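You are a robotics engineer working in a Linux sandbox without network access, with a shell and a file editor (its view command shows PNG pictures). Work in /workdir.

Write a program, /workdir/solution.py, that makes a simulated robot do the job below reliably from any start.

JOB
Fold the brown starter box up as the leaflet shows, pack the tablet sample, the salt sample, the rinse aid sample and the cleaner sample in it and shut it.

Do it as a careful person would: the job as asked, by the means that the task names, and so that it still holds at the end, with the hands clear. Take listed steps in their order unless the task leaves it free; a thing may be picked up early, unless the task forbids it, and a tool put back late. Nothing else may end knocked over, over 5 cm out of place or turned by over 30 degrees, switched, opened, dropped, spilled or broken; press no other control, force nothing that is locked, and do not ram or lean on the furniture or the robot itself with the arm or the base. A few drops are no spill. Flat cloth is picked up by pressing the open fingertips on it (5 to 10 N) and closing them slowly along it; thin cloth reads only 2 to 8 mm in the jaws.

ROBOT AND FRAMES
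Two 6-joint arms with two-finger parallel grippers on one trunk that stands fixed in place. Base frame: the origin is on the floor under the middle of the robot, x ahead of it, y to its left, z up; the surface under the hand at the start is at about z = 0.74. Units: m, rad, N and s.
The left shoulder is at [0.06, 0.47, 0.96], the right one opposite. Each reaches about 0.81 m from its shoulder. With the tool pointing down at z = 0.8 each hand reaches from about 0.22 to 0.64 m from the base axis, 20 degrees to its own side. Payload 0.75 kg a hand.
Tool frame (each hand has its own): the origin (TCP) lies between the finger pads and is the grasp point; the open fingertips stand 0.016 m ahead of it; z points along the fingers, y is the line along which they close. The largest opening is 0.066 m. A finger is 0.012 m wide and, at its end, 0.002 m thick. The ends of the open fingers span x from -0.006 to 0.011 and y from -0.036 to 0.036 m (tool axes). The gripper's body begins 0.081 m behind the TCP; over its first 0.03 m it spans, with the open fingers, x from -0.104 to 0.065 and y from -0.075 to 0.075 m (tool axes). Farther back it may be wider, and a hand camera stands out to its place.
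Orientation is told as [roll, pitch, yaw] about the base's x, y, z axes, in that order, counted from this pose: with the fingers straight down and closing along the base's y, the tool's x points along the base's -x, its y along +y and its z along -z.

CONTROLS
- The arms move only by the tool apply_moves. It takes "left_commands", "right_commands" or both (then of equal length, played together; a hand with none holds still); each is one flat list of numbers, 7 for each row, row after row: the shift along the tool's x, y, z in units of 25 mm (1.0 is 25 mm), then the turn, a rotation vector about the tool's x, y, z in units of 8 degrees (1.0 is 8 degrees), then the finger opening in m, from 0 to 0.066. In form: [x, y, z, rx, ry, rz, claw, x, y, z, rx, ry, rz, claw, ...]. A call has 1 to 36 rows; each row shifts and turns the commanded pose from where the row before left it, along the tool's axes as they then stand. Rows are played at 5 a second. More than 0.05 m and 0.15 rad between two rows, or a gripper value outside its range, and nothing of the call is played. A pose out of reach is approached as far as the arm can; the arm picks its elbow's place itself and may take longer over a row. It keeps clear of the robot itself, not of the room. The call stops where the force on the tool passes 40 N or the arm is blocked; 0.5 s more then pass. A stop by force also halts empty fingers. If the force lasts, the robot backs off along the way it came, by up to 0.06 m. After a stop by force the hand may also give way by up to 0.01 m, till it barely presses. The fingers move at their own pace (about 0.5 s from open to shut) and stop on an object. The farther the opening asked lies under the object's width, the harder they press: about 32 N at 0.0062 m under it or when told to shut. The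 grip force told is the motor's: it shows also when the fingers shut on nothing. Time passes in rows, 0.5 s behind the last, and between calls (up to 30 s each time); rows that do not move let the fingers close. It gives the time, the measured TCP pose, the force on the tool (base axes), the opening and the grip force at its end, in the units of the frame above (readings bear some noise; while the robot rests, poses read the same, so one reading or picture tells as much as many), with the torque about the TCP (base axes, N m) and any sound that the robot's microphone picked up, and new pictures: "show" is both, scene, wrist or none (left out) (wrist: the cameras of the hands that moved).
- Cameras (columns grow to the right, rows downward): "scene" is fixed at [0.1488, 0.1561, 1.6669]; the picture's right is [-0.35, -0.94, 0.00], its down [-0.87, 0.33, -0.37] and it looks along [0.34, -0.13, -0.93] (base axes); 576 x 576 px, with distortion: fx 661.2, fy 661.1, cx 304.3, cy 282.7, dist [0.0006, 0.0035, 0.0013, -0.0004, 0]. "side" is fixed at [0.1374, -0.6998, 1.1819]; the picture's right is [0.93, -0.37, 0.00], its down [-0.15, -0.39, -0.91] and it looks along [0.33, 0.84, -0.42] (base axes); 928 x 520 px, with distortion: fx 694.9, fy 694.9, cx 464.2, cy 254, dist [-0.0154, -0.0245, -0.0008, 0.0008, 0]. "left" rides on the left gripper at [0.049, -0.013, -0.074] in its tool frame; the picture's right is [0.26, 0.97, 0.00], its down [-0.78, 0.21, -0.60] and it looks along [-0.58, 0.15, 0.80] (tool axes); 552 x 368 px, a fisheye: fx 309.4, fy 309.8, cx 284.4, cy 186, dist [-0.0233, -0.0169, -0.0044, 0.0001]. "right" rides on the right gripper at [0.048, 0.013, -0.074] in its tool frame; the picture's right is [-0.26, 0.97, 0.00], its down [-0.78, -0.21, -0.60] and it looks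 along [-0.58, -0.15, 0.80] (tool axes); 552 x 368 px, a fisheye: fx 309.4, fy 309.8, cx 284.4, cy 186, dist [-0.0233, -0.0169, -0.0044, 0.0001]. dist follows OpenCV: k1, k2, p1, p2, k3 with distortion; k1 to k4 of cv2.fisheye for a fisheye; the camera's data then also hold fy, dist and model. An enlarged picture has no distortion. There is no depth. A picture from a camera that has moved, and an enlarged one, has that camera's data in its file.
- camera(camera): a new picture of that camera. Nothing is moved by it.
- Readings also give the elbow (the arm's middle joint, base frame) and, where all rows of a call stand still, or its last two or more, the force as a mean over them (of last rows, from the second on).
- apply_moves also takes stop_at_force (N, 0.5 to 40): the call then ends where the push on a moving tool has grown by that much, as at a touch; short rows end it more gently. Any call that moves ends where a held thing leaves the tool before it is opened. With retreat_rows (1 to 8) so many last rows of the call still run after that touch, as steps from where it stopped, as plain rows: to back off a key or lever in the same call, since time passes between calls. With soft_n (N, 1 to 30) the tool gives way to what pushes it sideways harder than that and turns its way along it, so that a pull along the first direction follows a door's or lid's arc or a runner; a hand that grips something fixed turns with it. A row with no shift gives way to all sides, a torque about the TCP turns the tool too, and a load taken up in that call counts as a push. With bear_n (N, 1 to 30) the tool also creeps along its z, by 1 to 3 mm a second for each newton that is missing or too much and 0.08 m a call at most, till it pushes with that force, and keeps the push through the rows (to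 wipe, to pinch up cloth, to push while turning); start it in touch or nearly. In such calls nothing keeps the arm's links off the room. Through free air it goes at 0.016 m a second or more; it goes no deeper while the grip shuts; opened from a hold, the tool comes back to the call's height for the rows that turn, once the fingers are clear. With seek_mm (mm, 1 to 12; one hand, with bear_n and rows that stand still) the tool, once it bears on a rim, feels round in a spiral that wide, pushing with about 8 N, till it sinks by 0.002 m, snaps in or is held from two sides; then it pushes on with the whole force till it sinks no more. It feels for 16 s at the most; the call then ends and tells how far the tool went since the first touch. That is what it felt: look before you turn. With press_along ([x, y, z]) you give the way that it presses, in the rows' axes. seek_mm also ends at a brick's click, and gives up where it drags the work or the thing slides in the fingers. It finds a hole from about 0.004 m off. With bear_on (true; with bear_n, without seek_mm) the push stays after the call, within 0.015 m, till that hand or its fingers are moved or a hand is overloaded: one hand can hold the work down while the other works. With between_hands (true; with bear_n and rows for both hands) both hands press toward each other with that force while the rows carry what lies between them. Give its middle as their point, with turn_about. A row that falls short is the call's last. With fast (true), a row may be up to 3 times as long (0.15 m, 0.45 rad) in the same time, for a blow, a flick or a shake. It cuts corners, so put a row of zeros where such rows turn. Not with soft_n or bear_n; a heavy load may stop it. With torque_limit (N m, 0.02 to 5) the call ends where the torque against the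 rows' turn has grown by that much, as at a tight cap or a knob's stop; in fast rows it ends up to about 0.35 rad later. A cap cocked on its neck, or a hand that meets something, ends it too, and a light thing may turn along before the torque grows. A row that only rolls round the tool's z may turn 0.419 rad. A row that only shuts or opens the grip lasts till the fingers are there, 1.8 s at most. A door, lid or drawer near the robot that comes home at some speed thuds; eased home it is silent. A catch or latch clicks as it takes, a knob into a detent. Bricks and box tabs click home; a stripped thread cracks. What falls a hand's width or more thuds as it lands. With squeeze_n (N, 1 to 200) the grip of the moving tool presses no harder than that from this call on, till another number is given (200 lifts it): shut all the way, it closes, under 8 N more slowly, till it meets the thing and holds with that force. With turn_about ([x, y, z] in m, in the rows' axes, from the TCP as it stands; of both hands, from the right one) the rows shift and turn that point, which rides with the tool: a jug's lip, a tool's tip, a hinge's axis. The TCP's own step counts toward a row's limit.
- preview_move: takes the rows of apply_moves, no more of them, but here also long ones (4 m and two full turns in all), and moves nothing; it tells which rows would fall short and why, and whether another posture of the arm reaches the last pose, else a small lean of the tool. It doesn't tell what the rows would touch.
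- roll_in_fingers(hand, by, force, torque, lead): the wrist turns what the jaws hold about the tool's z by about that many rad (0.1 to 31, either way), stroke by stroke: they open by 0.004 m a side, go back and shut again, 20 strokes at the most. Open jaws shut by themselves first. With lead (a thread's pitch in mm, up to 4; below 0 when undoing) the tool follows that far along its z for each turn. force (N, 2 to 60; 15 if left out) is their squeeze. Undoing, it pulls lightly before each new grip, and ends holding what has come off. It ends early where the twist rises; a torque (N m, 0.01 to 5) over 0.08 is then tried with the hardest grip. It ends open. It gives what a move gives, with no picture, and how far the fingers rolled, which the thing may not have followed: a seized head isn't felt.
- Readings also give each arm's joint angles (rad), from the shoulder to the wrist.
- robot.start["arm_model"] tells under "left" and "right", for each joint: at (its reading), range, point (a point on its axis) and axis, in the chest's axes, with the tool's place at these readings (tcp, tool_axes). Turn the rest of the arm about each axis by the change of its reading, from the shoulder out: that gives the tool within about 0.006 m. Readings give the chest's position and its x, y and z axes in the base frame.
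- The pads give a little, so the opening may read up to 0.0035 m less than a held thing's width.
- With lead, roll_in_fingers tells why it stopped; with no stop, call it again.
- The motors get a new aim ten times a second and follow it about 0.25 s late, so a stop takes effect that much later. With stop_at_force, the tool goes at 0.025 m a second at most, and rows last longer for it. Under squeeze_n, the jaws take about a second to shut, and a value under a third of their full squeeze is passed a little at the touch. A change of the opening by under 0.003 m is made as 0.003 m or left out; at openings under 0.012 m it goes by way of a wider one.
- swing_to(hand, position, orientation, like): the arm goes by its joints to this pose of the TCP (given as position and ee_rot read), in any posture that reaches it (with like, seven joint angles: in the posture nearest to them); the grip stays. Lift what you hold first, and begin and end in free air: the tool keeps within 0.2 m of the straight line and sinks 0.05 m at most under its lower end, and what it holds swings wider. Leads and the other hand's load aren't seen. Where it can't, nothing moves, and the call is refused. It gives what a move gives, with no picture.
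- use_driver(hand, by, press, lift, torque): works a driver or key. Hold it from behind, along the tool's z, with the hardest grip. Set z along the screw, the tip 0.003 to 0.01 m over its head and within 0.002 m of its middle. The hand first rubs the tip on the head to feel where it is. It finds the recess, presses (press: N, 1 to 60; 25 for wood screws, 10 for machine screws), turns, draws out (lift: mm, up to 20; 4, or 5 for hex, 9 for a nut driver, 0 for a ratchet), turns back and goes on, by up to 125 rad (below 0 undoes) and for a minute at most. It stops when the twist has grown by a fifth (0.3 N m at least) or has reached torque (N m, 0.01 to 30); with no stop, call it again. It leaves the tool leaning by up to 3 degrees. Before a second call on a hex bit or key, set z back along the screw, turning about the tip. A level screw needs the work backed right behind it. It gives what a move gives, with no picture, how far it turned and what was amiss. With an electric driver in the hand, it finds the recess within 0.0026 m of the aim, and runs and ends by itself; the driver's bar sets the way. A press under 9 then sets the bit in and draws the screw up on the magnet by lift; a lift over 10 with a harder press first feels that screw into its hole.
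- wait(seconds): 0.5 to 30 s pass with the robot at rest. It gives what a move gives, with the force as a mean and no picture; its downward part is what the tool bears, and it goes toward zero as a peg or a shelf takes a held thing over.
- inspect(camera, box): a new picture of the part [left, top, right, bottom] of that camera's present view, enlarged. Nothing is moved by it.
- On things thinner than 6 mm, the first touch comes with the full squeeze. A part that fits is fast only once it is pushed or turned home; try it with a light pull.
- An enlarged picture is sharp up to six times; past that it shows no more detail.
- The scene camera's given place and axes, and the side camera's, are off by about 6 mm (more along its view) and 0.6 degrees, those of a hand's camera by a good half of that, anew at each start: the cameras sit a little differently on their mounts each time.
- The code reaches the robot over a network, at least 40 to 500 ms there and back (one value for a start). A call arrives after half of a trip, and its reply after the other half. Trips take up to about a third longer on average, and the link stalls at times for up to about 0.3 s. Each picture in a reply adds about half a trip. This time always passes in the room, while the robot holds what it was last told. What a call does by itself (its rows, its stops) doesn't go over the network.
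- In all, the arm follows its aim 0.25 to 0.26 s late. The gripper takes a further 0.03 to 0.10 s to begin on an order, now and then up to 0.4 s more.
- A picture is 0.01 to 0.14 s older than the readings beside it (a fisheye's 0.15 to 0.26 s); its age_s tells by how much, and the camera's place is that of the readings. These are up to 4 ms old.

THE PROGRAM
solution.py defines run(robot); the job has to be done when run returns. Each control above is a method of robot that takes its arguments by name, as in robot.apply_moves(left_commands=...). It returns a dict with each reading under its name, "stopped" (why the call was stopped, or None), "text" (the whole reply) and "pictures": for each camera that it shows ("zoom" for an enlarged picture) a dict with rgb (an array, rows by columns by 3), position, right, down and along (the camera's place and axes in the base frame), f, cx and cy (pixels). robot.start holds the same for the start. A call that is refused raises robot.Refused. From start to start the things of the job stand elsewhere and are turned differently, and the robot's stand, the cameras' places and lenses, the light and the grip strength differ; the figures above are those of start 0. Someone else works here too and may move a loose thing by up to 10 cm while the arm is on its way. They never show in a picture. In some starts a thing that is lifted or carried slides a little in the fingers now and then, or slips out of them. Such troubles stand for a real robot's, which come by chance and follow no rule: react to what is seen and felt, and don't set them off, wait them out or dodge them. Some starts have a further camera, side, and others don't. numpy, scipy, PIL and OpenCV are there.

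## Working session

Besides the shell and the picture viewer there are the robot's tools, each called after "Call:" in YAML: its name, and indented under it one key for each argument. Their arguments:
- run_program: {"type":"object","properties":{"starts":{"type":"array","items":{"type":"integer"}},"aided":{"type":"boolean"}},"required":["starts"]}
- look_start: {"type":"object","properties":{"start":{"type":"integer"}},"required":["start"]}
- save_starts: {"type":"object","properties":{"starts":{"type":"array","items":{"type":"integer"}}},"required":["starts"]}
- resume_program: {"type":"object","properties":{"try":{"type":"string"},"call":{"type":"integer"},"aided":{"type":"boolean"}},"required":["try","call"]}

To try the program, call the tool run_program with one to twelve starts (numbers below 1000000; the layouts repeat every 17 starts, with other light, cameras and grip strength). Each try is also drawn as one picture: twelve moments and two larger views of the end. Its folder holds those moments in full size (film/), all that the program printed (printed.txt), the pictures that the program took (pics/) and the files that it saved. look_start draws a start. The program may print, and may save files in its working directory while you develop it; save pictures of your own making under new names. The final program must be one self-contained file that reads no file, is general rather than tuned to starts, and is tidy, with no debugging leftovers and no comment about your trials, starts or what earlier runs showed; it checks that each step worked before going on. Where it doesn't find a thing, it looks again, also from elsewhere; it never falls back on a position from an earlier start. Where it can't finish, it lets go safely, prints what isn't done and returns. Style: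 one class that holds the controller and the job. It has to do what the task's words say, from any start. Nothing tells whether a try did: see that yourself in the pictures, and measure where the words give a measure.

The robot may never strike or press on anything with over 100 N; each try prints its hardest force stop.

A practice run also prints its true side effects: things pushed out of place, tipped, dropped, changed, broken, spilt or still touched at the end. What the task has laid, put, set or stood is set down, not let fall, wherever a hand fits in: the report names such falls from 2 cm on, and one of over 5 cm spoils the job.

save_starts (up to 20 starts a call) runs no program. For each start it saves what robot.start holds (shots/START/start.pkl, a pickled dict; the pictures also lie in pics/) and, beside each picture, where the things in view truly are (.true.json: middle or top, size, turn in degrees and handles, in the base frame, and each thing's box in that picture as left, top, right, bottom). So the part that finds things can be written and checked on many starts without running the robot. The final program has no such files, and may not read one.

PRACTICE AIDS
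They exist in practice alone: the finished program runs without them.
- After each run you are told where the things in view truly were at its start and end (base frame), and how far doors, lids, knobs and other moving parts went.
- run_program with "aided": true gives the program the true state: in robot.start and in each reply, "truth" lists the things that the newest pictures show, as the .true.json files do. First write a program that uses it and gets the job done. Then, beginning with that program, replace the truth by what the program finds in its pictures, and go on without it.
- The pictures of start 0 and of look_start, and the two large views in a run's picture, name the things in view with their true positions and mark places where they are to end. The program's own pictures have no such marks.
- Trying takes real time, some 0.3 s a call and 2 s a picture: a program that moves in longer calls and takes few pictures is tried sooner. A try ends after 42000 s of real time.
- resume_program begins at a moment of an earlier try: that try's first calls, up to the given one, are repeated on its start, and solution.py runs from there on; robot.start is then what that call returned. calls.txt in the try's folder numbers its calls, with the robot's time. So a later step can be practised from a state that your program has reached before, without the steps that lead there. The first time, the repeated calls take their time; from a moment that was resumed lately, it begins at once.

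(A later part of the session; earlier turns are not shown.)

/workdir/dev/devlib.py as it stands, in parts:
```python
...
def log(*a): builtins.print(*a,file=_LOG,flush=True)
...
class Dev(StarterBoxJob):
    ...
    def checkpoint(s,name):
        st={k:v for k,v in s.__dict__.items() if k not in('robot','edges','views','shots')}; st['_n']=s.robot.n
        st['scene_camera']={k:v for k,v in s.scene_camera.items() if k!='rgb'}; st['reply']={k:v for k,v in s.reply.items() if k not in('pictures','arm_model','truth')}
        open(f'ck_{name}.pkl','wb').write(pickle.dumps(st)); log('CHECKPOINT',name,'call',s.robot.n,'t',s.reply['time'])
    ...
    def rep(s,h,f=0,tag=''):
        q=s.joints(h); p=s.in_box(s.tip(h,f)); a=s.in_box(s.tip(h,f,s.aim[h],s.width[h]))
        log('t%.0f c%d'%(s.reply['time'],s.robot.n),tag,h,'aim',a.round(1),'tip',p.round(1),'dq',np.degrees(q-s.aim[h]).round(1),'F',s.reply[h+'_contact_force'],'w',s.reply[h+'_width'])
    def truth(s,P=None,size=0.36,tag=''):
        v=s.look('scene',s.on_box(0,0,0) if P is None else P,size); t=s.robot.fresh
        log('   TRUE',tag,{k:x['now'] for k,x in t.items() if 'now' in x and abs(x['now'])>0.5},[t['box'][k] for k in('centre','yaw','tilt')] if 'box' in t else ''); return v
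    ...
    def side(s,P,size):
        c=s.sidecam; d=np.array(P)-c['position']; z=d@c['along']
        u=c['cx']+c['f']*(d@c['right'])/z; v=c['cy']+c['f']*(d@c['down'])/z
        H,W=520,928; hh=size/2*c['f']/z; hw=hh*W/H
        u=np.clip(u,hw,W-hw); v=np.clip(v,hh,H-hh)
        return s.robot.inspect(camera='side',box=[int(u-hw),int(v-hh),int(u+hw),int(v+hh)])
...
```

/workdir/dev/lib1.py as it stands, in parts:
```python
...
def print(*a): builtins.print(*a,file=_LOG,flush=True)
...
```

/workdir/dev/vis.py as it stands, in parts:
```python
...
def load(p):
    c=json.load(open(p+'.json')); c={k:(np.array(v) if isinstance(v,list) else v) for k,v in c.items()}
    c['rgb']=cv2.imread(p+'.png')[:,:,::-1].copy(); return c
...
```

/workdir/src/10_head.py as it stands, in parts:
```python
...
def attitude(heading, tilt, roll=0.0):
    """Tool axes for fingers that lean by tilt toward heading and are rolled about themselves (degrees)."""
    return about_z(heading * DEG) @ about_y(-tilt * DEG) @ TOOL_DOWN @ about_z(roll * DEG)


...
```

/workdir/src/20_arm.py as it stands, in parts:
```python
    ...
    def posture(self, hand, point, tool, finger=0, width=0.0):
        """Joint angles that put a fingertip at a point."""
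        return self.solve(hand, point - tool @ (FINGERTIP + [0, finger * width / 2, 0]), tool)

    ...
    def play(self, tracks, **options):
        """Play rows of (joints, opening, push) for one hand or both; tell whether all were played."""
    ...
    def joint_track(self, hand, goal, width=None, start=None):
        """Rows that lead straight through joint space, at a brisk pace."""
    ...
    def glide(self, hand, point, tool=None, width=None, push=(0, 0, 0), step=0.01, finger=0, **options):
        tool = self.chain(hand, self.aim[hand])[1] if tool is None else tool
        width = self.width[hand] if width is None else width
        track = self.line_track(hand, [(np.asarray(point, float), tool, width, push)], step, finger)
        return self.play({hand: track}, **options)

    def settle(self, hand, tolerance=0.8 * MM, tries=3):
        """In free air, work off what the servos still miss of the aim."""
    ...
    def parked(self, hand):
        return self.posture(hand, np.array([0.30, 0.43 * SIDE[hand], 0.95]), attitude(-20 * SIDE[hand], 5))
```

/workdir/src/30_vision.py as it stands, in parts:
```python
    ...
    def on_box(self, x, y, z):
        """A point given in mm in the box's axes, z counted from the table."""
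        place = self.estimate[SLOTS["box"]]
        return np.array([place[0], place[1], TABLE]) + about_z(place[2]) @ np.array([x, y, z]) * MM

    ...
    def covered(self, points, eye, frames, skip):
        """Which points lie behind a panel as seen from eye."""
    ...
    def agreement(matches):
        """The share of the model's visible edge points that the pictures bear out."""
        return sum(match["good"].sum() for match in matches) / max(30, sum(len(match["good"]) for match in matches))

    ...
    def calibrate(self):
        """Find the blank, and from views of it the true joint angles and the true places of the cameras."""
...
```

```bash
cd /workdir; cat src/20_arm.py
```

```text
    # ------------------------------------------------------------------ arm model

    @staticmethod
    def chain(hand, q):
        """TCP, tool axes, elbow and wrist for six joint angles."""
        axes = about_z(q[0]) @ about_y(q[1])
        elbow = SHOULDER[hand] + axes @ UPPER_ARM
        axes = axes @ about_y(q[2] - np.pi / 2)
        wrist = elbow + FOREARM * axes[:, 0]
        axes = axes @ about_x(q[3]) @ about_y(q[4]) @ about_x(q[5])
        return wrist + WRIST * axes[:, 0], axes @ FLANGE, elbow, wrist

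    @staticmethod
    def solve(hand, tcp, tool):
        """Joint angles for a tool pose; the arm is stretched toward a pose that is out of reach."""
        reach = tcp - WRIST * tool[:, 2] - SHOULDER[hand]
        upper, lean = np.linalg.norm(UPPER_ARM), np.arctan2(UPPER_ARM[2], UPPER_ARM[0])
        span = min(np.linalg.norm(reach), upper + FOREARM - 1e-6)
        rise = np.arctan2(reach[2], np.hypot(reach[0], reach[1]))
        rise += np.arccos((upper ** 2 + span ** 2 - FOREARM ** 2) / (2 * upper * span))
        bend = np.arccos((upper ** 2 + FOREARM ** 2 - span ** 2) / (2 * upper * FOREARM))
        q = [np.arctan2(reach[1], reach[0]), lean - rise, 1.5 * np.pi - bend - lean]
        rest = (about_z(q[0]) @ about_y(q[1] + q[2] - np.pi / 2)).T @ tool @ FLANGE.T
        return np.array(q + [np.arctan2(rest[1, 0], -rest[2, 0]), np.arccos(np.clip(rest[0, 0], -1, 1)),
                             np.arctan2(rest[0, 1], rest[0, 2])])

    def joint_axes(self, hand, q):
        """The direction of each joint's axis and a point on it."""
        _, tool, elbow, wrist = self.chain(hand, q)
        level = about_z(q[0])[:, 1]
        forearm = unit(wrist - elbow)
        directions = np.array([[0, 0, 1], level, level, forearm, turn(forearm * q[3]) @ level, tool[:, 2]])
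        return directions, np.array([SHOULDER[hand], SHOULDER[hand], elbow, wrist, wrist, wrist])

    def tip_jacobian(self, hand, q):
        tcp, tool, _, _ = self.chain(hand, q)
        directions, points = self.joint_axes(hand, q)
        return np.cross(directions, tcp + tool @ FINGERTIP - points).T

    def weight_torque(self, hand, q):
        tcp, tool, elbow, wrist = self.chain(hand, q)
        directions, points = self.joint_axes(hand, q)
        torque = np.zeros(6)
        for mass, centre, joints in ((0.8, 0.75 * elbow + 0.25 * SHOULDER[hand], 2), (0.75, (elbow + wrist) / 2, 3),
                                     (0.1, wrist, 3), (0.75, tcp + tool @ [-0.01, 0, -0.11], 6)):
            torque[:joints] -= 9.81 * mass * np.cross(directions, centre - points)[:joints, 2]
        return torque

    def read_pose(self, hand):
        angles = self.reply[hand + "_ee_rot"]
        return np.array(self.reply[hand + "_position"]), Rotation.from_euler("xyz", angles).as_matrix() @ TOOL_DOWN

    def read_joints(self, hand):
        return self.solve(hand, *self.read_pose(hand))

    def joints(self, hand):
        """The true joint angles: the readings with the calibrated offsets."""
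        return self.read_joints(hand) + self.estimate[SLOTS[hand]][:6]

    def tip(self, hand, finger=0, q=None, width=None):
        """Where the middle of the fingertips is (finger 0), or the tip of the finger on the -y or +y side."""
        tcp, tool, _, _ = self.chain(hand, self.joints(hand) if q is None else q)
        width = self.reply[hand + "_width"] if width is None else width
        return tcp + tool @ (FINGERTIP + [0, finger * width / 2, 0])

    def posture(self, hand, point, tool, finger=0, width=0.0):
        """Joint angles that put a fingertip at a point."""
        return self.solve(hand, point - tool @ (FINGERTIP + [0, finger * width / 2, 0]), tool)

    @staticmethod
    def in_range(q):
        return bool(np.all(q > JOINT_LOW) and np.all(q < JOINT_HIGH))

    def hand_parts(self, width):
        """The hand as convex parts in tool axes: the two fingers first."""
        parts = [(FINGER + [0, width / 2, 0]) * [1, side, 1] for side in (-1, 1)]
        for low, high in HAND_BLOCKS:
            parts.append(np.array(np.meshgrid(*zip(low, high))).reshape(3, -1).T * MM)
        return parts

    def arm_parts(self, hand, q, width):
        tcp, tool, elbow, wrist = self.chain(hand, q)
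        parts = [tcp + part @ tool.T for part in self.hand_parts(width)]
        corners = np.vstack([np.eye(3), -np.eye(3)]) * 0.042
        for a, b in ((wrist, elbow), (elbow, SHOULDER[hand])):
            parts.append(np.vstack([a + corners, b + corners]))
        return parts

    # ------------------------------------------------------------------ motion

    def command_pose(self, hand, q, push):
        """The pose to ask for, so that the soft joints end up at q and press with the force push."""
        step = q - self.aim[hand]
        self.heading[hand] = np.clip(self.heading[hand] + step / (0.04 * DEG), -1, 1)
        self.aim[hand], self.push[hand] = q, push
        lead = FRICTION_BAND * self.heading[hand] - SAG * self.weight_torque(hand, q) + self.trim[hand]
        lead += self.tip_jacobian(hand, q).T @ push / STIFFNESS
        return self.chain(hand, q - self.estimate[SLOTS[hand]][:6] + lead)[:2]

    def play(self, tracks, **options):
        """Play rows of (joints, opening, push) for one hand or both; tell whether all were played."""
        count = max(len(track) for track in tracks.values())
        batch = {hand: [] for hand in tracks}
        for index in range(count):
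            goals = {}
            for hand, track in tracks.items():
                q, self.width[hand], push = track[min(index, len(track) - 1)]
                goals[hand] = self.command_pose(hand, q, push)
            pieces = 1 + int(max(max(np.linalg.norm(goal[0] - self.sent[hand][0]) / 0.048,
                                     np.linalg.norm(turn_vector(self.sent[hand][1].T @ goal[1])) / 0.145)
                                 for hand, goal in goals.items()))
            for hand, (place, axes) in goals.items():
                shift = (place - self.sent[hand][0]) / pieces
                swing = turn_vector(self.sent[hand][1].T @ axes) / pieces
                for piece in range(pieces):
                    before = self.sent[hand][1] @ turn(swing * piece)
                    batch[hand].append([*(before.T @ shift / 0.025), *(swing / (8 * DEG)), self.width[hand]])
                self.sent[hand] = place, axes
        total = len(next(iter(batch.values())))
        size = -(-total // -(-total // 36))
        for first in range(0, total, size):
            commands = {hand + "_commands": [float(v) for row in rows[first:first + size] for v in row]
                        for hand, rows in batch.items()}
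            self.reply = self.robot.apply_moves(**commands, **options)
            if self.reply["stopped"]:
                for hand in tracks:
                    self.start_afresh(hand)
                return False
        return True

    def start_afresh(self, hand):
        """After a stop, the robot takes the measured pose as the commanded one."""
        self.sent[hand] = self.read_pose(hand)
        self.aim[hand] = self.joints(hand)
        self.heading[hand], self.trim[hand], self.push[hand] = np.zeros(6), np.zeros(6), np.zeros(3)

    def joint_track(self, hand, goal, width=None, start=None):
        """Rows that lead straight through joint space, at a brisk pace."""
        start = self.aim[hand] if start is None else start
        poses = [self.chain(hand, start + (goal - start) * share)[:2] for share in np.linspace(0, 1, 9)]
        need = max(max(np.linalg.norm(b[0] - a[0]) / 0.04, np.linalg.norm(turn_vector(a[1].T @ b[1])) / 0.135)
                   for a, b in zip(poses, poses[1:])) * 8
        count = int(need) + 2
        shares = np.r_[np.linspace(0, 1, count)[1:-1], 1 - 0.25 / count, 1.0]
        width = self.width[hand] if width is None else width
        return [(start + (goal - start) * share, width, np.zeros(3)) for share in shares]

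    def line_track(self, hand, stops, step=0.01, finger=0, start=None):
        """Rows along which a fingertip runs straight from stop to stop: (point, tool axes, opening, push)."""
        q, width, push = start or (self.aim[hand], self.width[hand], self.push[hand])
        here, tool = self.tip(hand, finger, q, width), self.chain(hand, q)[1]
        track = []
        for point, axes, opening, force in stops:
            swing = turn_vector(tool.T @ axes)
            count = 1 + int(max(np.linalg.norm(point - here) / step, np.linalg.norm(swing) / min(0.13, 12 * step),
                                abs(opening - width) / (2 * step) if finger else 0))
            for share in np.linspace(0, 1, count + 1)[1:]:
                gap = width + (opening - width) * share if finger else opening
                q = self.posture(hand, here + (point - here) * share, tool @ turn(swing * share), finger, gap)
                track.append((q, gap, push + (np.asarray(force, float) - push) * share))
            here, tool, width, push = point, axes, opening, np.asarray(force, float)
        return track

    def glide(self, hand, point, tool=None, width=None, push=(0, 0, 0), step=0.01, finger=0, **options):
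        tool = self.chain(hand, self.aim[hand])[1] if tool is None else tool
        width = self.width[hand] if width is None else width
        track = self.line_track(hand, [(np.asarray(point, float), tool, width, push)], step, finger)
        return self.play({hand: track}, **options)

    def settle(self, hand, tolerance=0.8 * MM, tries=3):
        """In free air, work off what the servos still miss of the aim."""
        for _ in range(tries):
            if np.linalg.norm(self.tip(hand) - self.tip(hand, q=self.aim[hand])) < tolerance:
                return
            miss = self.aim[hand] - self.joints(hand)
            moving = np.abs(miss) > np.array([0.04, 0.04, 0.05, 0.25, 0.1, 0.5]) * DEG
            turned = moving & (miss * self.heading[hand] <= 0)
            self.heading[hand] = np.where(moving, np.sign(miss), self.heading[hand])
            self.trim[hand] = self.trim[hand] + np.where(moving, np.where(turned, 0.5, 0.9) * miss, 0)
            self.play({hand: [(self.aim[hand], self.width[hand], self.push[hand])]})

    def parked(self, hand):
        return self.posture(hand, np.array([0.30, 0.43 * SIDE[hand], 0.95]), attitude(-20 * SIDE[hand], 5))
```

```bash
cd /workdir; cat src/30_vision.py
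```

```text
    # ------------------------------------------------------------------ cameras

    @staticmethod
    def given_camera(picture):
        left, _, right = np.linalg.svd(np.stack([picture["right"], picture["down"], picture["along"]], 1))
        return np.array(picture["position"], float), left @ right

    @staticmethod
    def lens(picture, points):
        """Pixels of points given in the camera's axes."""
        x, y, z = points[..., 0], points[..., 1], points[..., 2]
        if picture.get("model") == "fisheye":
            radius = np.hypot(x, y) + 1e-12
            angle = np.minimum(np.arctan2(radius, z), 1.4)
            scale = angle * np.polyval(np.r_[picture["dist"][::-1], 1], angle ** 2) / radius
            a, b = x * scale, y * scale
        else:
            a, b = x / z, y / z
            if picture.get("model") == "radial":
                k1, k2, p1, p2, k3 = picture["dist"]
                r2 = a * a + b * b
                scale = 1 + r2 * (k1 + r2 * (k2 + r2 * k3))
                a, b = (a * scale + 2 * p1 * a * b + p2 * (r2 + 2 * a * a),
                        b * scale + p1 * (r2 + 2 * b * b) + 2 * p2 * a * b)
        return np.stack([picture["cx"] + picture["f"] * a, picture["cy"] + picture.get("fy", picture["f"]) * b], -1)

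    def wrist_mount(self, hand, estimate):
        place, axes = self.mount[hand]
        values = estimate[SLOTS[hand]]
        return place + values[6:9], turn(values[9:12]) @ axes

    def camera_pose(self, view, estimate=None):
        estimate = self.estimate if estimate is None else estimate
        name = view["camera"]
        values = estimate[SLOTS[name]]
        if name == "scene":
            place, axes = self.given_camera(self.scene_camera)
            return place + values[:3], turn(values[3:]) @ axes
        tcp, tool, _, _ = self.chain(name, view["joints"][name] + values[:6])
        place, axes = self.wrist_mount(name, estimate)
        return tcp + tool @ place, tool @ axes

    def project(self, view, points, estimate=None):
        place, axes = self.camera_pose(view, estimate)
        return self.lens(view, (points - place) @ axes)

    def as_view(self, camera, picture):
        """A picture together with the arms' readings, and the maps that edges are sought in."""
        view = dict(picture, camera=camera)
        view["joints"] = {hand: self.read_joints(hand) for hand in HANDS}
        view["widths"] = {hand: self.reply[hand + "_width"] for hand in HANDS}
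        colour = cv2.GaussianBlur(np.asarray(picture["rgb"], np.float32), (0, 0), 0.7)
        view["brown"] = (colour[..., 0] - colour[..., 2]) / (colour.sum(-1) + 60)
        view["light"] = np.log(colour.mean(-1) + 12)
        return view

    def look(self, camera, point=None, size=None):
        """A new view; of the scene camera, with a point, enlarged to the square of that size around it."""
        if point is None:
            return self.as_view(camera, self.robot.camera(camera=camera)["pictures"][camera])
        whole = dict(self.scene_camera, camera="scene")
        height, width = whole["rgb"].shape[:2]
        u, v = self.project(whole, np.asarray(point))
        half = min(size / 2 * whole["f"] / np.linalg.norm(point - whole["position"]), min(width, height) / 2)
        u, v = np.clip(u, half, width - half), np.clip(v, half, height - half)
        box = [int(u - half), int(v - half), int(u + half), int(v + half)]
        return self.as_view("scene", self.robot.inspect(camera="scene", box=box)["pictures"]["zoom"])

    @staticmethod
    def sample(image, pixels):
        pixels = pixels.astype(np.float32)
        return cv2.remap(image, pixels[..., 0], pixels[..., 1], cv2.INTER_LINEAR, borderMode=cv2.BORDER_REPLICATE)

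    def hidden_by_arms(self, view):
        """The pixels that the robot's own arms may cover."""
        mask = np.zeros(view["brown"].shape, np.uint8)
        place, axes = self.camera_pose(view)
        for hand in HANDS:
            q = view["joints"][hand] + self.estimate[SLOTS[hand]][:6]
            parts = self.arm_parts(hand, q, view["widths"][hand])
            if hand == view["camera"]:
                parts = [piece for finger in parts[:2] for piece in (finger[:8], finger[4:])]
            for part in parts:
                local = (np.vstack([part, ((part[:, None] + part) / 2).reshape(-1, 3)]) - place) @ axes
                local = local[local[:, 2] > 0.004]
                if len(local) > 2:
                    pixels = np.clip(self.lens(view, local), -4000, 4000).astype(np.int32)
                    cv2.fillConvexPoly(mask, cv2.convexHull(pixels), 1)
        mask = cv2.dilate(mask, np.ones((7, 7), np.uint8))
        mask[:3], mask[-3:], mask[:, :3], mask[:, -3:] = 1, 1, 1, 1
        if view.get("model") == "fisheye":
            v, u = np.indices(mask.shape)
            mask[np.hypot(u - view["cx"], v - view["cy"]) > 0.95 * view["f"]] = 1
        return mask.astype(np.float32)

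    # ------------------------------------------------------------------ the box as a model

    @staticmethod
    def cut_edges():
        """Points along the cut edges of each panel, with their outward directions."""
        edges = {}
        for name, (_, _, _, corners, cuts) in PANELS.items():
            corners = np.array(corners, float)
            points, normals = [], []
            for cut in cuts:
                a, b = corners[int(cut, 16)], corners[(int(cut, 16) + 1) % len(corners)]
                normal = unit([b[1] - a[1], a[0] - b[0], 0])
                normal *= np.sign(normal[:2] @ ((a + b) / 2 - corners.mean(0)))
                count = max(1, int(np.linalg.norm(b - a) / 4))
                for share in (np.arange(count) + 0.5) / count:
                    points.append([*(a + (b - a) * share), 0])
                    normals.append(normal)
            if points:
                edges[name] = np.array(points) * MM, np.array(normals)
        return edges

    def panel_frames(self, estimate=None):
        """For each panel, the shift and the turn that take its flat coordinates into the room."""
        estimate = self.estimate if estimate is None else estimate
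        x, y, yaw = estimate[SLOTS["box"]]
        frames = {"base": (np.array([x, y, TABLE + CARD * MM / 2]), about_z(yaw))}
        for name in FOLDS:
            parent, pivot, axis, _, _ = PANELS[name]
            pivot = np.array([*pivot, 0]) * MM
            fold = turn(np.array([*axis, 0]) * estimate[SLOTS[name]][0])
            shift, axes = frames[parent]
            frames[name] = shift + axes @ (pivot - fold @ pivot), axes @ fold
        return frames

    def on_box(self, x, y, z):
        """A point given in mm in the box's axes, z counted from the table."""
        place = self.estimate[SLOTS["box"]]
        return np.array([place[0], place[1], TABLE]) + about_z(place[2]) @ np.array([x, y, z]) * MM

    def in_box(self, point):
        place = self.estimate[SLOTS["box"]]
        return (point - [place[0], place[1], TABLE]) @ about_z(place[2]) / MM

    def yaw(self):
        return self.estimate[SLOTS["box"]][2]

    def covered(self, points, eye, frames, skip):
        """Which points lie behind a panel as seen from eye."""
        hidden = np.zeros(len(points), bool)
        for name, (shift, axes) in frames.items():
            if name == skip:
                continue
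            local, origin = (points - shift) @ axes / MM, (eye - shift) @ axes / MM
            behind = local[:, 2] * np.sign(origin[2]) < 0
            share = origin[2] / np.where(behind, origin[2] - local[:, 2], 1)
            hit = origin[:2] + (local[:, :2] - origin[:2]) * share[:, None]
            hull = cv2.convexHull(np.array(PANELS[name][3], np.float32))[:, 0]
            along = unit(np.roll(hull, -1, 0) - hull)
            offset = hit[:, None] - hull
            inside = (along[:, 0] * offset[..., 1] - along[:, 1] * offset[..., 0]).min(1) > -2
            hidden |= behind & inside
        return hidden

    def seek_steps(self, view, pixels, normals, reach, image, least, mask=None):
        """Along each normal, the strongest drop of the image within reach; tells where and whether found."""
        steps = np.arange(-reach - 3, reach + 3.1, 0.5)
        line = pixels[:, None] + normals[:, None] * steps[:, None]
        profile = self.sample(image, line)
        drop = cv2.GaussianBlur(profile[:, :-4] - profile[:, 4:], (5, 1), 1.0)
        if mask is not None:
            blocked = self.sample(mask, line)
            drop[blocked[:, :-4] + blocked[:, 4:] > 0] = 0
        peak = np.zeros(drop.shape, bool)
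        peak[:, 1:-1] = (drop[:, 1:-1] >= drop[:, :-2]) & (drop[:, 1:-1] > drop[:, 2:])
        best = np.argmax(drop * peak / (1 + (steps[2:-2] / reach) ** 2), 1).clip(1, drop.shape[1] - 2)
        a, b, c = (drop[np.arange(len(best)), best + k] for k in (-1, 0, 1))
        offset = steps[best + 2] + 0.25 * np.clip((a - c) / np.minimum(a + c - 2 * b, -1e-9), -1, 1)
        return pixels + normals * offset[:, None], b > least

    def image_normals(self, view, local, along, outward):
        """Pixels of edge points in the camera's axes, and the outward normals of the edges in the picture."""
        pixels = self.lens(view, local)
        tangent = unit(self.lens(view, local + along * 1e-4) - pixels)
        normals = np.stack([tangent[:, 1], -tangent[:, 0]], 1)
        side = ((self.lens(view, local + outward * 1e-4) - pixels) * normals).sum(1)
        return pixels, normals * np.sign(side)[:, None], np.abs(side) / 0.1

    def match_card(self, view, reach):
        """Pair the visible cut edges of the model with edges in the picture."""
        eye, camera = self.camera_pose(view)
        frames = self.panel_frames()
        mask = self.hidden_by_arms(view)
        names, flat, world, along, outward = [], [], [], [], []
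        for name, (points, normals) in self.edges.items():
            shift, axes = frames[name]
            face = np.sign((eye - shift) @ axes[:, 2]) * CARD * MM / 2
            points = points + [0, 0, face]
            spots = shift + points @ axes.T
            free = ~self.covered(spots, eye, frames, name)
            beyond = spots + normals @ axes.T * 4 * MM + unit(spots - eye) * 0.3
            free &= ~self.covered(beyond, eye, frames, name) if reach > 4 else ~self.covered(beyond, eye, frames, name)
            names += [name] * free.sum()
            flat.append(points[free])
            world.append(spots[free])
            outward.append(normals[free] @ axes.T)
            along.append(np.cross(axes[:, 2], outward[-1]))
        names, flat = np.array(names), np.vstack(flat)
        local = (np.vstack(world) - eye) @ camera
        pixels, normals, scale = self.image_normals(view, local, np.vstack(along) @ camera, np.vstack(outward) @ camera)
        seen = (local[:, 2] > 0.02) & (self.sample(mask, pixels[None])[0] == 0)
        if not seen.any():
            return None
        targets, found = self.seek_steps(view, pixels[seen], normals[seen], reach, view["brown"], 0.025, mask)
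        names, flat = names[seen], flat[seen]
        groups = [(name, np.flatnonzero(names == name)) for name in np.unique(names)]

        def misses(estimate):
            spots, placed = np.empty_like(flat), self.panel_frames(estimate)
            for name, rows in groups:
                spots[rows] = placed[name][0] + flat[rows] @ placed[name][1].T
            return ((self.project(view, spots, estimate) - targets) * normals[seen]).sum(1)

        return dict(misses=misses, found=found, names=names, targets=targets, weight=1.0, view=view)

    def match_fingers(self, view, reach):
        """Pair the outlines of a hand's own fingertips with the picture: this ties its camera to them."""
        hand = view["camera"]
        points, along = [], []
        for side in (-1, 1):
            for a, b in np.array(FINGER_OUTLINE) * MM:
                for share in np.linspace(0.15, 0.9, 6):
                    points.append((a + (b - a) * share + [0, view["widths"][hand] / 2, 0]) * [1, side, 1])
                    along.append(unit(b - a) * [1, side, 1])
        points, along = np.array(points), np.array(along)
        place, axes = self.wrist_mount(hand, self.estimate)
        inside = np.array([1.0, 36.5, 5.0]) * MM * np.c_[np.ones(36), np.sign(points[:, 1]), np.ones(36)]
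        pixels, normals, _ = self.image_normals(view, (points - place) @ axes, along @ axes, (points - inside) @ axes)
        targets, found = self.seek_steps(view, pixels, normals, min(reach, 25), -view["light"], 0.15)

        def misses(estimate):
            place, axes = self.wrist_mount(hand, estimate)
            return ((self.lens(view, (points - place) @ axes) - targets) * normals).sum(1)

        return dict(misses=misses, found=found, names=np.array(["finger"] * 36), targets=targets, weight=0.5, view=view)

    def refine(self, views, free, reaches, prior=None, spread=None, fingers=False):
        """Move the free unknowns till the model's edges lie on those in the views; returns the last pairing."""
        index = np.arange(len(SPREAD))
        columns = np.concatenate([index[SLOTS[name]] for name in free])
        prior = self.estimate.copy() if prior is None else prior
        spread = SPREAD if spread is None else spread
        matches = []
        for reach in reaches:
            matches = [self.match_card(view, reach) for view in views]
            if fingers:
                matches += [self.match_fingers(view, reach) for view in views if view["camera"] in free[:2]
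                            and view["camera"] != "scene"]
            matches = [match for match in matches if match and match["found"].any()]
            scale = max(0.7, reach / 6)
            for match in matches:
                base = match["misses"](self.estimate)
                idle = np.concatenate([index[SLOTS[name]] for name in ("left", "right", "scene")
                                       if name != match["view"]["camera"]])
                match["slope"] = np.stack([base * 0 if column in idle else
                                           (match["misses"](self.estimate + 1e-5 * (index == column)) - base) / 1e-5
                                           for column in columns], 1)
            for _ in range(4):
                normal = np.diag(spread[columns] ** -2.0)
                pull = (self.estimate - prior)[columns] * spread[columns] ** -2.0
                for match in matches:
                    misses = match["misses"](self.estimate)
                    weights = match["weight"] * match["found"] / (1 + (misses / scale) ** 2) / (3 * scale) ** 2
                    normal += match["slope"].T @ (match["slope"] * weights[:, None])
                    pull += match["slope"].T @ (weights * misses)
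                self.estimate[columns] -= np.linalg.solve(normal, pull)
        for match in matches:
            match["good"] = match["found"] & (np.abs(match["misses"](self.estimate)) < 1.5)
        return matches

    @staticmethod
    def agreement(matches):
        """The share of the model's visible edge points that the pictures bear out."""
        return sum(match["good"].sum() for match in matches) / max(30, sum(len(match["good"]) for match in matches))

    def table_map(self, view, image, height, cell, x_range=(0.12, 0.86), y_range=(-0.55, 0.55)):
        """An image redrawn as a map of the level at that height above the table: rows along x, columns along y."""
        x, y = np.meshgrid(np.arange(*x_range, cell), np.arange(*y_range, cell), indexing="ij")
        pixels = self.project(view, np.stack([x, y, np.full_like(x, TABLE + height)], -1))
        inside = ((pixels > 0) & (pixels < np.array(image.shape[1::-1]) - 1)).all(-1)
        return self.sample(image, pixels), inside, x, y

    def spot_blank(self, view):
        """Search the whole table for the outline of the flat blank."""
        cell = 0.004
        brown, inside, x, y = self.table_map(view, view["brown"], 0.0, cell, (0.0, 0.86), (-0.7, 0.7))
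        inside &= self.table_map(view, self.hidden_by_arms(view), 0.0, cell, (0.0, 0.86), (-0.7, 0.7))[0] == 0
        low, high = np.percentile(brown[inside & (x > 0.3) & (x < 0.65) & (np.abs(y) < 0.22)], (15, 85))
        card = (np.clip((brown - (low + high) / 2) / (high - low) * 4, -1, 1) * (inside & (x > 0.22))).astype(np.float32)
        best = (-np.inf,)
        for yaw in np.arange(0, 360, 3) * DEG:
            shape = np.zeros((131, 131), np.uint8)
            for _, _, _, corners, _ in PANELS.values():
                corners = (np.array(corners) - [0, 59]) @ about_z(yaw)[:2, :2].T * MM / cell + 65
                cv2.fillPoly(shape, [np.round(corners[:, ::-1] * 8).astype(np.int32)], 1, shift=3)
            pattern = 2.0 * shape - cv2.dilate(shape, np.ones((9, 9), np.uint8))
            pattern -= 0.7 * cv2.erode(shape, np.ones((9, 9), np.uint8))
            score = cv2.filter2D(card, -1, pattern.astype(np.float32), borderType=cv2.BORDER_CONSTANT)
            at = np.unravel_index(score.argmax(), score.shape)
            best = max(best, (score[at], *(np.array([x[at], y[at]]) - about_z(yaw)[:2, 1] * 0.059), wrap(yaw)))
        self.estimate[SLOTS["box"]] = best[1:]
        return self.agreement(self.refine([view], ["box"], (10, 6, 4, 3)))

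    def survey_postures(self, hand):
        """Postures that show the blank to a hand's camera while they exercise every joint."""
        side, middle = SIDE[hand], self.on_box(0, 50, 0)
        for heading, tilt, roll, distance in ((50, 8, -110, 0.17), (95, 35, -130, 0.13), (50, 42, -70, 0.13),
                                              (5, 35, -10, 0.13), (50, 0, -10, 0.10), (100, 35, -20, 0.16),
                                              (50, 40, 40, 0.19), (5, 30, 100, 0.12), (50, 8, 100, 0.18),
                                              (95, 30, 70, 0.12)):
            tool = attitude(-side * heading, tilt, -side * roll)
            point = middle - tool[:, 2] * distance
            point[0] = max(point[0], 0.29)
            point[2] = max(point[2], TABLE + 0.085)
            for _ in range(20):
                q = self.posture(hand, point, tool)
                if self.in_range(q) and q[2] > 0.6:
                    yield q
                    break
                point = point + unit((SHOULDER[hand] - point) * [0.3, 1, 0]) * 0.012

    def calibrate(self):
        """Find the blank, and from views of it the true joint angles and the true places of the cameras."""
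        self.play({hand: self.joint_track(hand, self.parked(hand), OPEN) for hand in HANDS})
        self.spot_blank(self.look("scene"))
        views = [self.look("scene", self.on_box(0, 59, 0), 0.56)]
        for hand in HANDS:
            for q in self.survey_postures(hand):
                self.play({hand: self.joint_track(hand, q) + [(q, OPEN, np.zeros(3))] * 2})
                views.append(self.look(hand))
            self.play({hand: self.joint_track(hand, self.parked(hand))})
        return self.fit_survey(views)

    def fit_survey(self, views):
        prior = np.zeros(len(SPREAD))
        prior[SLOTS["box"]] = self.estimate[SLOTS["box"]]
        matches = self.refine(views, ["left", "right", "scene", "box"], (60, 45, 30, 18, 10, 6, 4, 3), prior, fingers=True)
        for hand in HANDS:
            self.aim[hand] = self.aim[hand] + self.estimate[SLOTS[hand]][:6]
        return matches
```

```bash
cd /workdir; cat dev/devlib.py dev/mk.py dev/off.py dev/mont.py
```

```text
import pickle, builtins, time
np.set_printoptions(precision=2,suppress=True,linewidth=200)
_LOG=open('log.txt','w') if not globals().get('OFFLINE') else None
def log(*a): builtins.print(*a,file=_LOG,flush=True)
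TN={'front wall':'front','wall top':'top','inner wall':'inner','back wall':'back','lid':'lid','lid flap':'flap'}
for _s,_m in(('right','+'),('left','-')): TN.update({_s+' side':'side'+_m,_s+' front ear':'ear'+_m,_s+' back ear':'rear'+_m,_s+' lid wing':'wing'+_m})
class Spy:
    def __init__(s,r,n=0): s.r=r; s.n=n; s.start=r.start; s.Refused=r.Refused; s.T={}; s.fresh={}; s.note(r.start)
    def note(s,r):
        t=r.get('truth') or []
        if isinstance(t,dict): t=t['things']
        s.fresh={}
        for x in t:
            n=x['name'].replace('brown starter box ',''); s.fresh[TN.get(n,n.replace('brown starter ',''))]=x
        s.T.update(s.fresh)
    def __getattr__(s,k):
        def f(**a):
            r=getattr(s.r,k)(**a); s.n+=1
            if r.get('pictures'): s.note(r)
            if r.get('stopped'): log('   STOP call',s.n,r['stopped'][:150])
            for l in r.get('text','').split('\n'):
                if any(w in l for w in('sound','heard','click','short','microphone')): log('   TEXT call',s.n,l[:200])
            return r
        return f
KEEP=('estimate','sent','aim','heading','trim','push','width','mount','scene_camera')
class Dev(StarterBoxJob):
    def __init__(s,robot,state=None):
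        s.shots=0; s.views=[]
        if state is None: super().__init__(Spy(robot))
        else:
            st=pickle.loads(state); s.__dict__.update(st); s.robot=Spy(robot,st['_n']); s.edges=s.cut_edges()
            s.scene_camera['rgb']=np.zeros((576,576,3),np.uint8)
    def checkpoint(s,name):
        st={k:v for k,v in s.__dict__.items() if k not in('robot','edges','views','shots')}; st['_n']=s.robot.n
        st['scene_camera']={k:v for k,v in s.scene_camera.items() if k!='rgb'}; st['reply']={k:v for k,v in s.reply.items() if k not in('pictures','arm_model','truth')}
        open(f'ck_{name}.pkl','wb').write(pickle.dumps(st)); log('CHECKPOINT',name,'call',s.robot.n,'t',s.reply['time'])
    def as_view(s,camera,picture):
        v=super().as_view(camera,picture); s.views.append(dict({k:x for k,x in v.items() if k not in('brown','light')},T=dict(s.robot.T),fresh=list(s.robot.fresh),est=s.estimate.copy(),n=s.robot.n)); return v
    def dump(s): pickle.dump(dict(views=s.views,mount=s.mount,scene_camera=s.scene_camera,estimate=s.estimate),open('views.pkl','wb'))
    def rep(s,h,f=0,tag=''):
        q=s.joints(h); p=s.in_box(s.tip(h,f)); a=s.in_box(s.tip(h,f,s.aim[h],s.width[h]))
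        log('t%.0f c%d'%(s.reply['time'],s.robot.n),tag,h,'aim',a.round(1),'tip',p.round(1),'dq',np.degrees(q-s.aim[h]).round(1),'F',s.reply[h+'_contact_force'],'w',s.reply[h+'_width'])
    def truth(s,P=None,size=0.36,tag=''):
        v=s.look('scene',s.on_box(0,0,0) if P is None else P,size); t=s.robot.fresh
        log('   TRUE',tag,{k:x['now'] for k,x in t.items() if 'now' in x and abs(x['now'])>0.5},[t['box'][k] for k in('centre','yaw','tilt')] if 'box' in t else ''); return v
    def adopt(s):
        T=s.robot.T; b=T['box']; yaw=b['yaw']*DEG
        s.estimate[SLOTS['box']]=[*b['centre'][:2],yaw]
        for k in FOLDS:
            if k in T: s.estimate[SLOTS[k]]=T[k]['now']*DEG
    def side(s,P,size):
        c=s.sidecam; d=np.array(P)-c['position']; z=d@c['along']
        u=c['cx']+c['f']*(d@c['right'])/z; v=c['cy']+c['f']*(d@c['down'])/z
        H,W=520,928; hh=size/2*c['f']/z; hw=hh*W/H
        u=np.clip(u,hw,W-hw); v=np.clip(v,hh,H-hh)
        return s.robot.inspect(camera='side',box=[int(u-hw),int(v-hh),int(u+hw),int(v+hh)])
    def overlay(s,view,matches=(),scale=1,arms=False,wire=False):
        im=cv2.resize(np.ascontiguousarray(view['rgb'][:,:,::-1]),None,fx=scale,fy=scale,interpolation=cv2.INTER_CUBIC)
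        px=lambda q:(int((q[0]+.5)*scale),int((q[1]+.5)*scale))
        if arms:
            m=cv2.resize(s.hidden_by_arms(view),None,fx=scale,fy=scale)>0.5; cs,_=cv2.findContours(m.astype(np.uint8),cv2.RETR_LIST,cv2.CHAIN_APPROX_NONE); cv2.drawContours(im,cs,-1,(255,255,0),1)
        if wire:
            for n,(sh,ax) in s.panel_frames().items():
                c=np.array(PANELS[n][3],float); c=np.vstack([np.linspace(a,b,6) for a,b in zip(c,np.roll(c,-1,0))]); P=sh+np.c_[c,c[:,0]*0]*MM@ax.T
                cv2.polylines(im,[np.array([px(q) for q in s.project(view,P)])],True,(255,255,255),1)
        for m in matches:
            if m['view'] is view:
                for q,g,f in zip(m['targets'],m['good'],m['found']): cv2.circle(im,px(q),1,(0,255,0) if g else (0,0,255) if f else (255,0,0),-1)
        return im
def devrun(robot,cls,state=None):
    d=cls(robot,state)
    if state is None and 'side' in robot.start['pictures']: d.sidecam={k:v for k,v in robot.start['pictures']['side'].items() if k!='rgb'}
    try: d.main()
    except Exception:
        import traceback; log(traceback.format_exc()); builtins.print('EXC')
    finally: d.dump()
"""mk.py exp.py [run_dir checkpoint]: builds solution.py for a practice run"""
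import sys,glob,pickle,base64,zlib
src=''.join(open(f).read() for f in sorted(glob.glob('src/[1-8]*.py')))+open('dev/devlib.py').read()+open(sys.argv[1]).read()
st='None'
if len(sys.argv)>2:
    d=glob.glob(f'runs/{sys.argv[2]}*')[0]; b=open(f'{d}/ck_{sys.argv[3]}.pkl','rb').read(); st=f'__import__("base64").b64decode({base64.b64encode(b)!r})'
    print('resume',d,'call',pickle.loads(b)['_n'])
src+=f'\ndef run(robot): devrun(robot,Exp,{st})\n'
compile(src,'s','exec'); open('solution.py','w').write(src)
import glob,pickle,sys
OFFLINE=True
exec(''.join(open(f).read() for f in sorted(glob.glob('/workdir/src/[1-8]*.py')))+open('/workdir/dev/devlib.py').read())
class FakeRobot:
    Refused=Exception
    def __init__(s,start): s.start=start
def fresh(start): return Dev(FakeRobot(pickle.load(open(f'/workdir/shots/{start}/start.pkl','rb'))))
def loadrun(run):
    d=glob.glob(f'/workdir/runs/{run}*')[0]; D=pickle.load(open(d+'/views.pkl','rb')); j=fresh(0); j.mount=D['mount']; j.scene_camera=D['scene_camera']; j.estimate=D['estimate']; V=[]
    for v in D['views']:
        w=StarterBoxJob.as_view(j,v['camera'],v); w.update(v); V.append(w)
    return j,V
def grid(ims,cols,out='/workdir/view/a.png',scale=1):
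    h=max(i.shape[0] for i in ims); w=max(i.shape[1] for i in ims); M=np.zeros((-(-len(ims)//cols)*h,cols*w,3),np.uint8)
    for k,i in enumerate(ims): M[k//cols*h:k//cols*h+i.shape[0],k%cols*w:k%cols*w+i.shape[1]]=i
    cv2.imwrite(out,cv2.resize(M,None,fx=scale,fy=scale,interpolation=cv2.INTER_AREA))
import sys, cv2, numpy as np
def mont(files,out,cols,scale=1.0,label=True):
    ims=[]
    for f in files:
        im=cv2.imread(f)
        if im is None: continue
        im=cv2.resize(im,None,fx=scale,fy=scale,interpolation=cv2.INTER_AREA if scale<1 else cv2.INTER_CUBIC)
        if label: cv2.putText(im,f[-28:],(3,14),0,0.45,(0,255,255),1)
        ims.append(im)
    h=max(i.shape[0] for i in ims); w=max(i.shape[1] for i in ims)
    rows=(len(ims)+cols-1)//cols
    M=np.zeros((rows*h,cols*w,3),np.uint8)
    for k,i in enumerate(ims):
        M[k//cols*h:k//cols*h+i.shape[0],k%cols*w:k%cols*w+i.shape[1]]=i
    cv2.imwrite(out,M)
if __name__=='__main__':
    mont(sys.argv[4:],sys.argv[1],int(sys.argv[2]),float(sys.argv[3]))
```

View /workdir/start0/pics/000_scene.png

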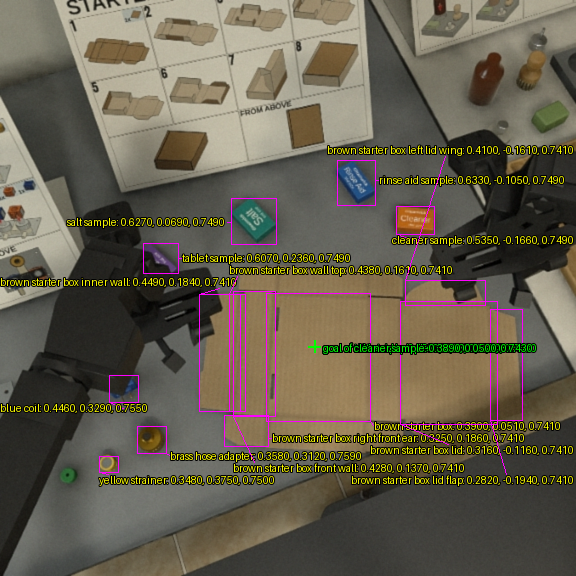

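View /workdir/start0/pics/000_side.png

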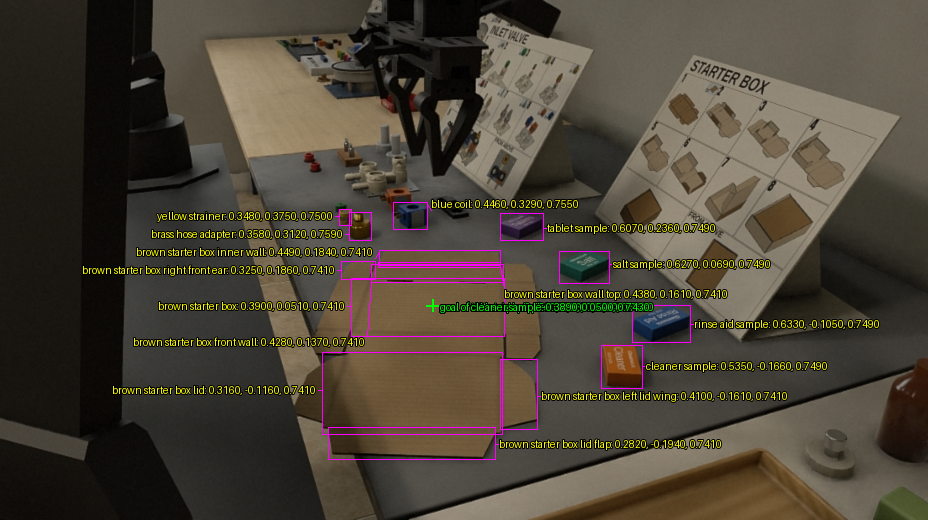

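```bash
cd /workdir; ls shots/0 shots/0/*; python3 -c "
import json,glob
for s in range(17):
    f=glob.glob(f'shots/{s}/**/*scene*.true.json',recursive=True)[0]
    t=json.load(open(f))
    if isinstance(t,dict): t=t['things']
    b=[x for x in t if x['name']=='brown starter box']
    import pickle
    st=pickle.load(open(f'shots/{s}/start.pkl','rb'))
    print(s,[(x.get('centre'),x.get('yaw')) for x in b],'side' in st['pictures'],[(x['name'][:4],x.get('centre',x.get('top'))[:2],x.get('yaw')) for x in t if 'sample' in x['name']])
"
```

```text
shots/0/start.pkl

shots/0:
pics
start.pkl

shots/0/pics:
000_left.json
000_left.png
000_left.true.json
000_right.json
000_right.png
000_right.true.json
000_scene.json
000_scene.png
000_scene.true.json
000_side.json
000_side.png
000_side.true.json
0 [([0.39, 0.051, 0.741], 156.0)] True [('tabl', [0.607, 0.236], 27.0), ('salt', [0.627, 0.069], 21.0), ('rins', [0.633, -0.105], -170.0), ('clea', [0.535, -0.166], -116.0)]
1 [([0.405, 0.105, 0.741], 176.0)] True [('tabl', [0.585, 0.256], -92.0), ('salt', [0.627, 0.126], -14.0), ('rins', [0.592, -0.025], 100.0), ('clea', [0.61, -0.139], -23.0)]
2 [([0.418, -0.124, 0.741], -179.0)] True [('tabl', [0.667, 0.157], -34.0), ('salt', [0.63, -0.095], -176.0), ('rins', [0.554, 0.07], 153.0), ('clea', [0.67, -0.219], 61.0)]
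3 [([0.395, -0.025, 0.741], 179.0)] True [('tabl', [0.606, -0.083], 175.0), ('salt', [0.604, 0.042], -166.0), ('rins', [0.677, -0.167], -104.0), ('clea', [0.595, -0.258], 136.0)]
4 [([0.368, -0.049, 0.741], 151.0)] True [('tabl', [0.554, 0.244], 157.0), ('salt', [0.619, 0.115], 91.0), ('rins', [0.547, -0.094], 59.0), ('clea', [0.665, -0.121], 89.0)]
5 [([0.378, -0.123, 0.741], -1.0)] True [('tabl', [0.614, 0.151], -50.0), ('salt', [0.561, 0.038], -157.0), ('rins', [0.602, -0.102], -140.0), ('clea', [0.658, -0.312], -125.0)]
6 [([0.399, 0.09, 0.741], 160.0)] True [('tabl', [0.622, 0.137], 44.0), ('salt', [0.639, 0.243], -158.0), ('rins', [0.593, -0.091], 31.0), ('clea', [0.556, -0.172], 140.0)]
7 [([0.379, -0.05, 0.741], 162.0)] True [('tabl', [0.583, 0.183], 42.0), ('salt', [0.56, -0.197], 115.0), ('rins', [0.572, 0.077], 102.0), ('clea', [0.648, -0.222], -134.0)]
8 [([0.368, -0.008, 0.741], -156.0)] True [('tabl', [0.673, -0.124], 150.0), ('salt', [0.525, 0.195], 36.0), ('rins', [0.59, -0.015], -23.0), ('clea', [0.63, -0.212], -139.0)]
9 [([0.445, 0.059, 0.741], 27.0)] True [('tabl', [0.657, 0.218], 3.0), ('salt', [0.657, 0.123], 34.0), ('rins', [0.592, -0.12], -135.0), ('clea', [0.677, -0.156], -76.0)]
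10 [([0.415, 0.012, 0.741], -174.0)] True [('tabl', [0.655, 0.252], -73.0), ('salt', [0.629, 0.135], -91.0), ('rins', [0.673, -0.157], -172.0), ('clea', [0.729, -0.252], 52.0)]
11 [([0.367, -0.141, 0.741], 170.0)] True [('tabl', [0.529, 0.119], -55.0), ('salt', [0.55, 0.016], 83.0), ('rins', [0.602, -0.072], -34.0), ('clea', [0.555, -0.207], 42.0)]
12 [([0.428, 0.08, 0.741], 171.0)] True [('tabl', [0.618, 0.274], -47.0), ('salt', [0.638, 0.182], 92.0), ('rins', [0.638, -0.112], 176.0), ('clea', [0.628, 0.062], -57.0)]
13 [([0.407, -0.02, 0.741], 153.0)] True [('tabl', [0.592, 0.169], -118.0), ('salt', [0.6, -0.082], 4.0), ('rins', [0.615, -0.185], 9.0), ('clea', [0.632, -0.266], 26.0)]
14 [([0.456, 0.046, 0.741], 144.0)] True [('tabl', [0.689, 0.316], -30.0), ('salt', [0.629, 0.231], 173.0), ('rins', [0.51, -0.207], 83.0), ('clea', [0.64, -0.136], 103.0)]
15 [([0.42, 0.073, 0.741], 152.0)] True [('tabl', [0.622, 0.22], 5.0), ('salt', [0.669, 0.13], 85.0), ('rins', [0.623, -0.113], 171.0), ('clea', [0.59, -0.037], 52.0)]
16 [([0.413, -0.031, 0.741], 9.0)] True [('tabl', [0.568, 0.232], -132.0), ('salt', [0.628, -0.077], -165.0), ('rins', [0.637, -0.148], -175.0), ('clea', [0.616, 0.066], 0.0)]
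```

```bash
cd /workdir; python3 - <<'E'
import re
p='src/30_vision.py'; s=open(p).read()
s=s.replace("free &= ~self.covered(beyond, eye, frames, name) if reach > 4 else ~self.covered(beyond, eye, frames, name)","free &= ~self.covered(beyond, eye, frames, name)")
open(p,'w').write(s)
E
mkdir -p exp; cat > exp/e1.py <<'E'
class Exp(Dev):
    def main(s):
        t0=time.process_time()
        m=s.calibrate()
        log('agree',s.agreement(m),'cpu',time.process_time()-t0,'t',s.reply['time'])
        for h in HANDS:
            e=s.estimate[SLOTS[h]]; log(h,np.degrees(e[:6]),e[6:9]*1e3,np.degrees(e[9:]))
        e=s.estimate[SLOTS['scene']]; log('scene',e[:3]*1e3,np.degrees(e[3:]))
        e=s.estimate[SLOTS['box']]; log('box',e[:2]*1e3,np.degrees(e[2]))
        log([ (x['view']['camera'][0],int(x['good'].sum()),len(x['good'])) for x in m])
        s.checkpoint('cal')
        s.truth()
        for h in HANDS:
            sd=SIDE[h]
            for (bx,by,tilt) in ((0,0,0),(40,30,30)):
                P=s.on_box(bx,by,30); R=attitude(-sd*50,tilt+8,0)
                q=s.posture(h,P,R)
                s.play({h:s.joint_track(h,s.posture(h,P+[0,0,0.04],R),0.0)}); s.rep(h,0,'above')
                s.glide(h,P); s.rep(h,0,'30')
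                s.settle(h); s.rep(h,0,'settled')
                for z in (10,6,4,2,0,-2,-4):
                    s.glide(h,s.on_box(bx,by,z),step=0.005); s.rep(h,0,'z%d'%z)
                if hasattr(s,'sidecam'): s.side(s.on_box(bx,by,10),0.1)
                s.glide(h,P+[0,0,0.04])
            s.play({h:s.joint_track(h,s.parked(h))})
        s.truth()
E
python3 dev/mk.py exp/e1.py
```

```text
(no output)
```

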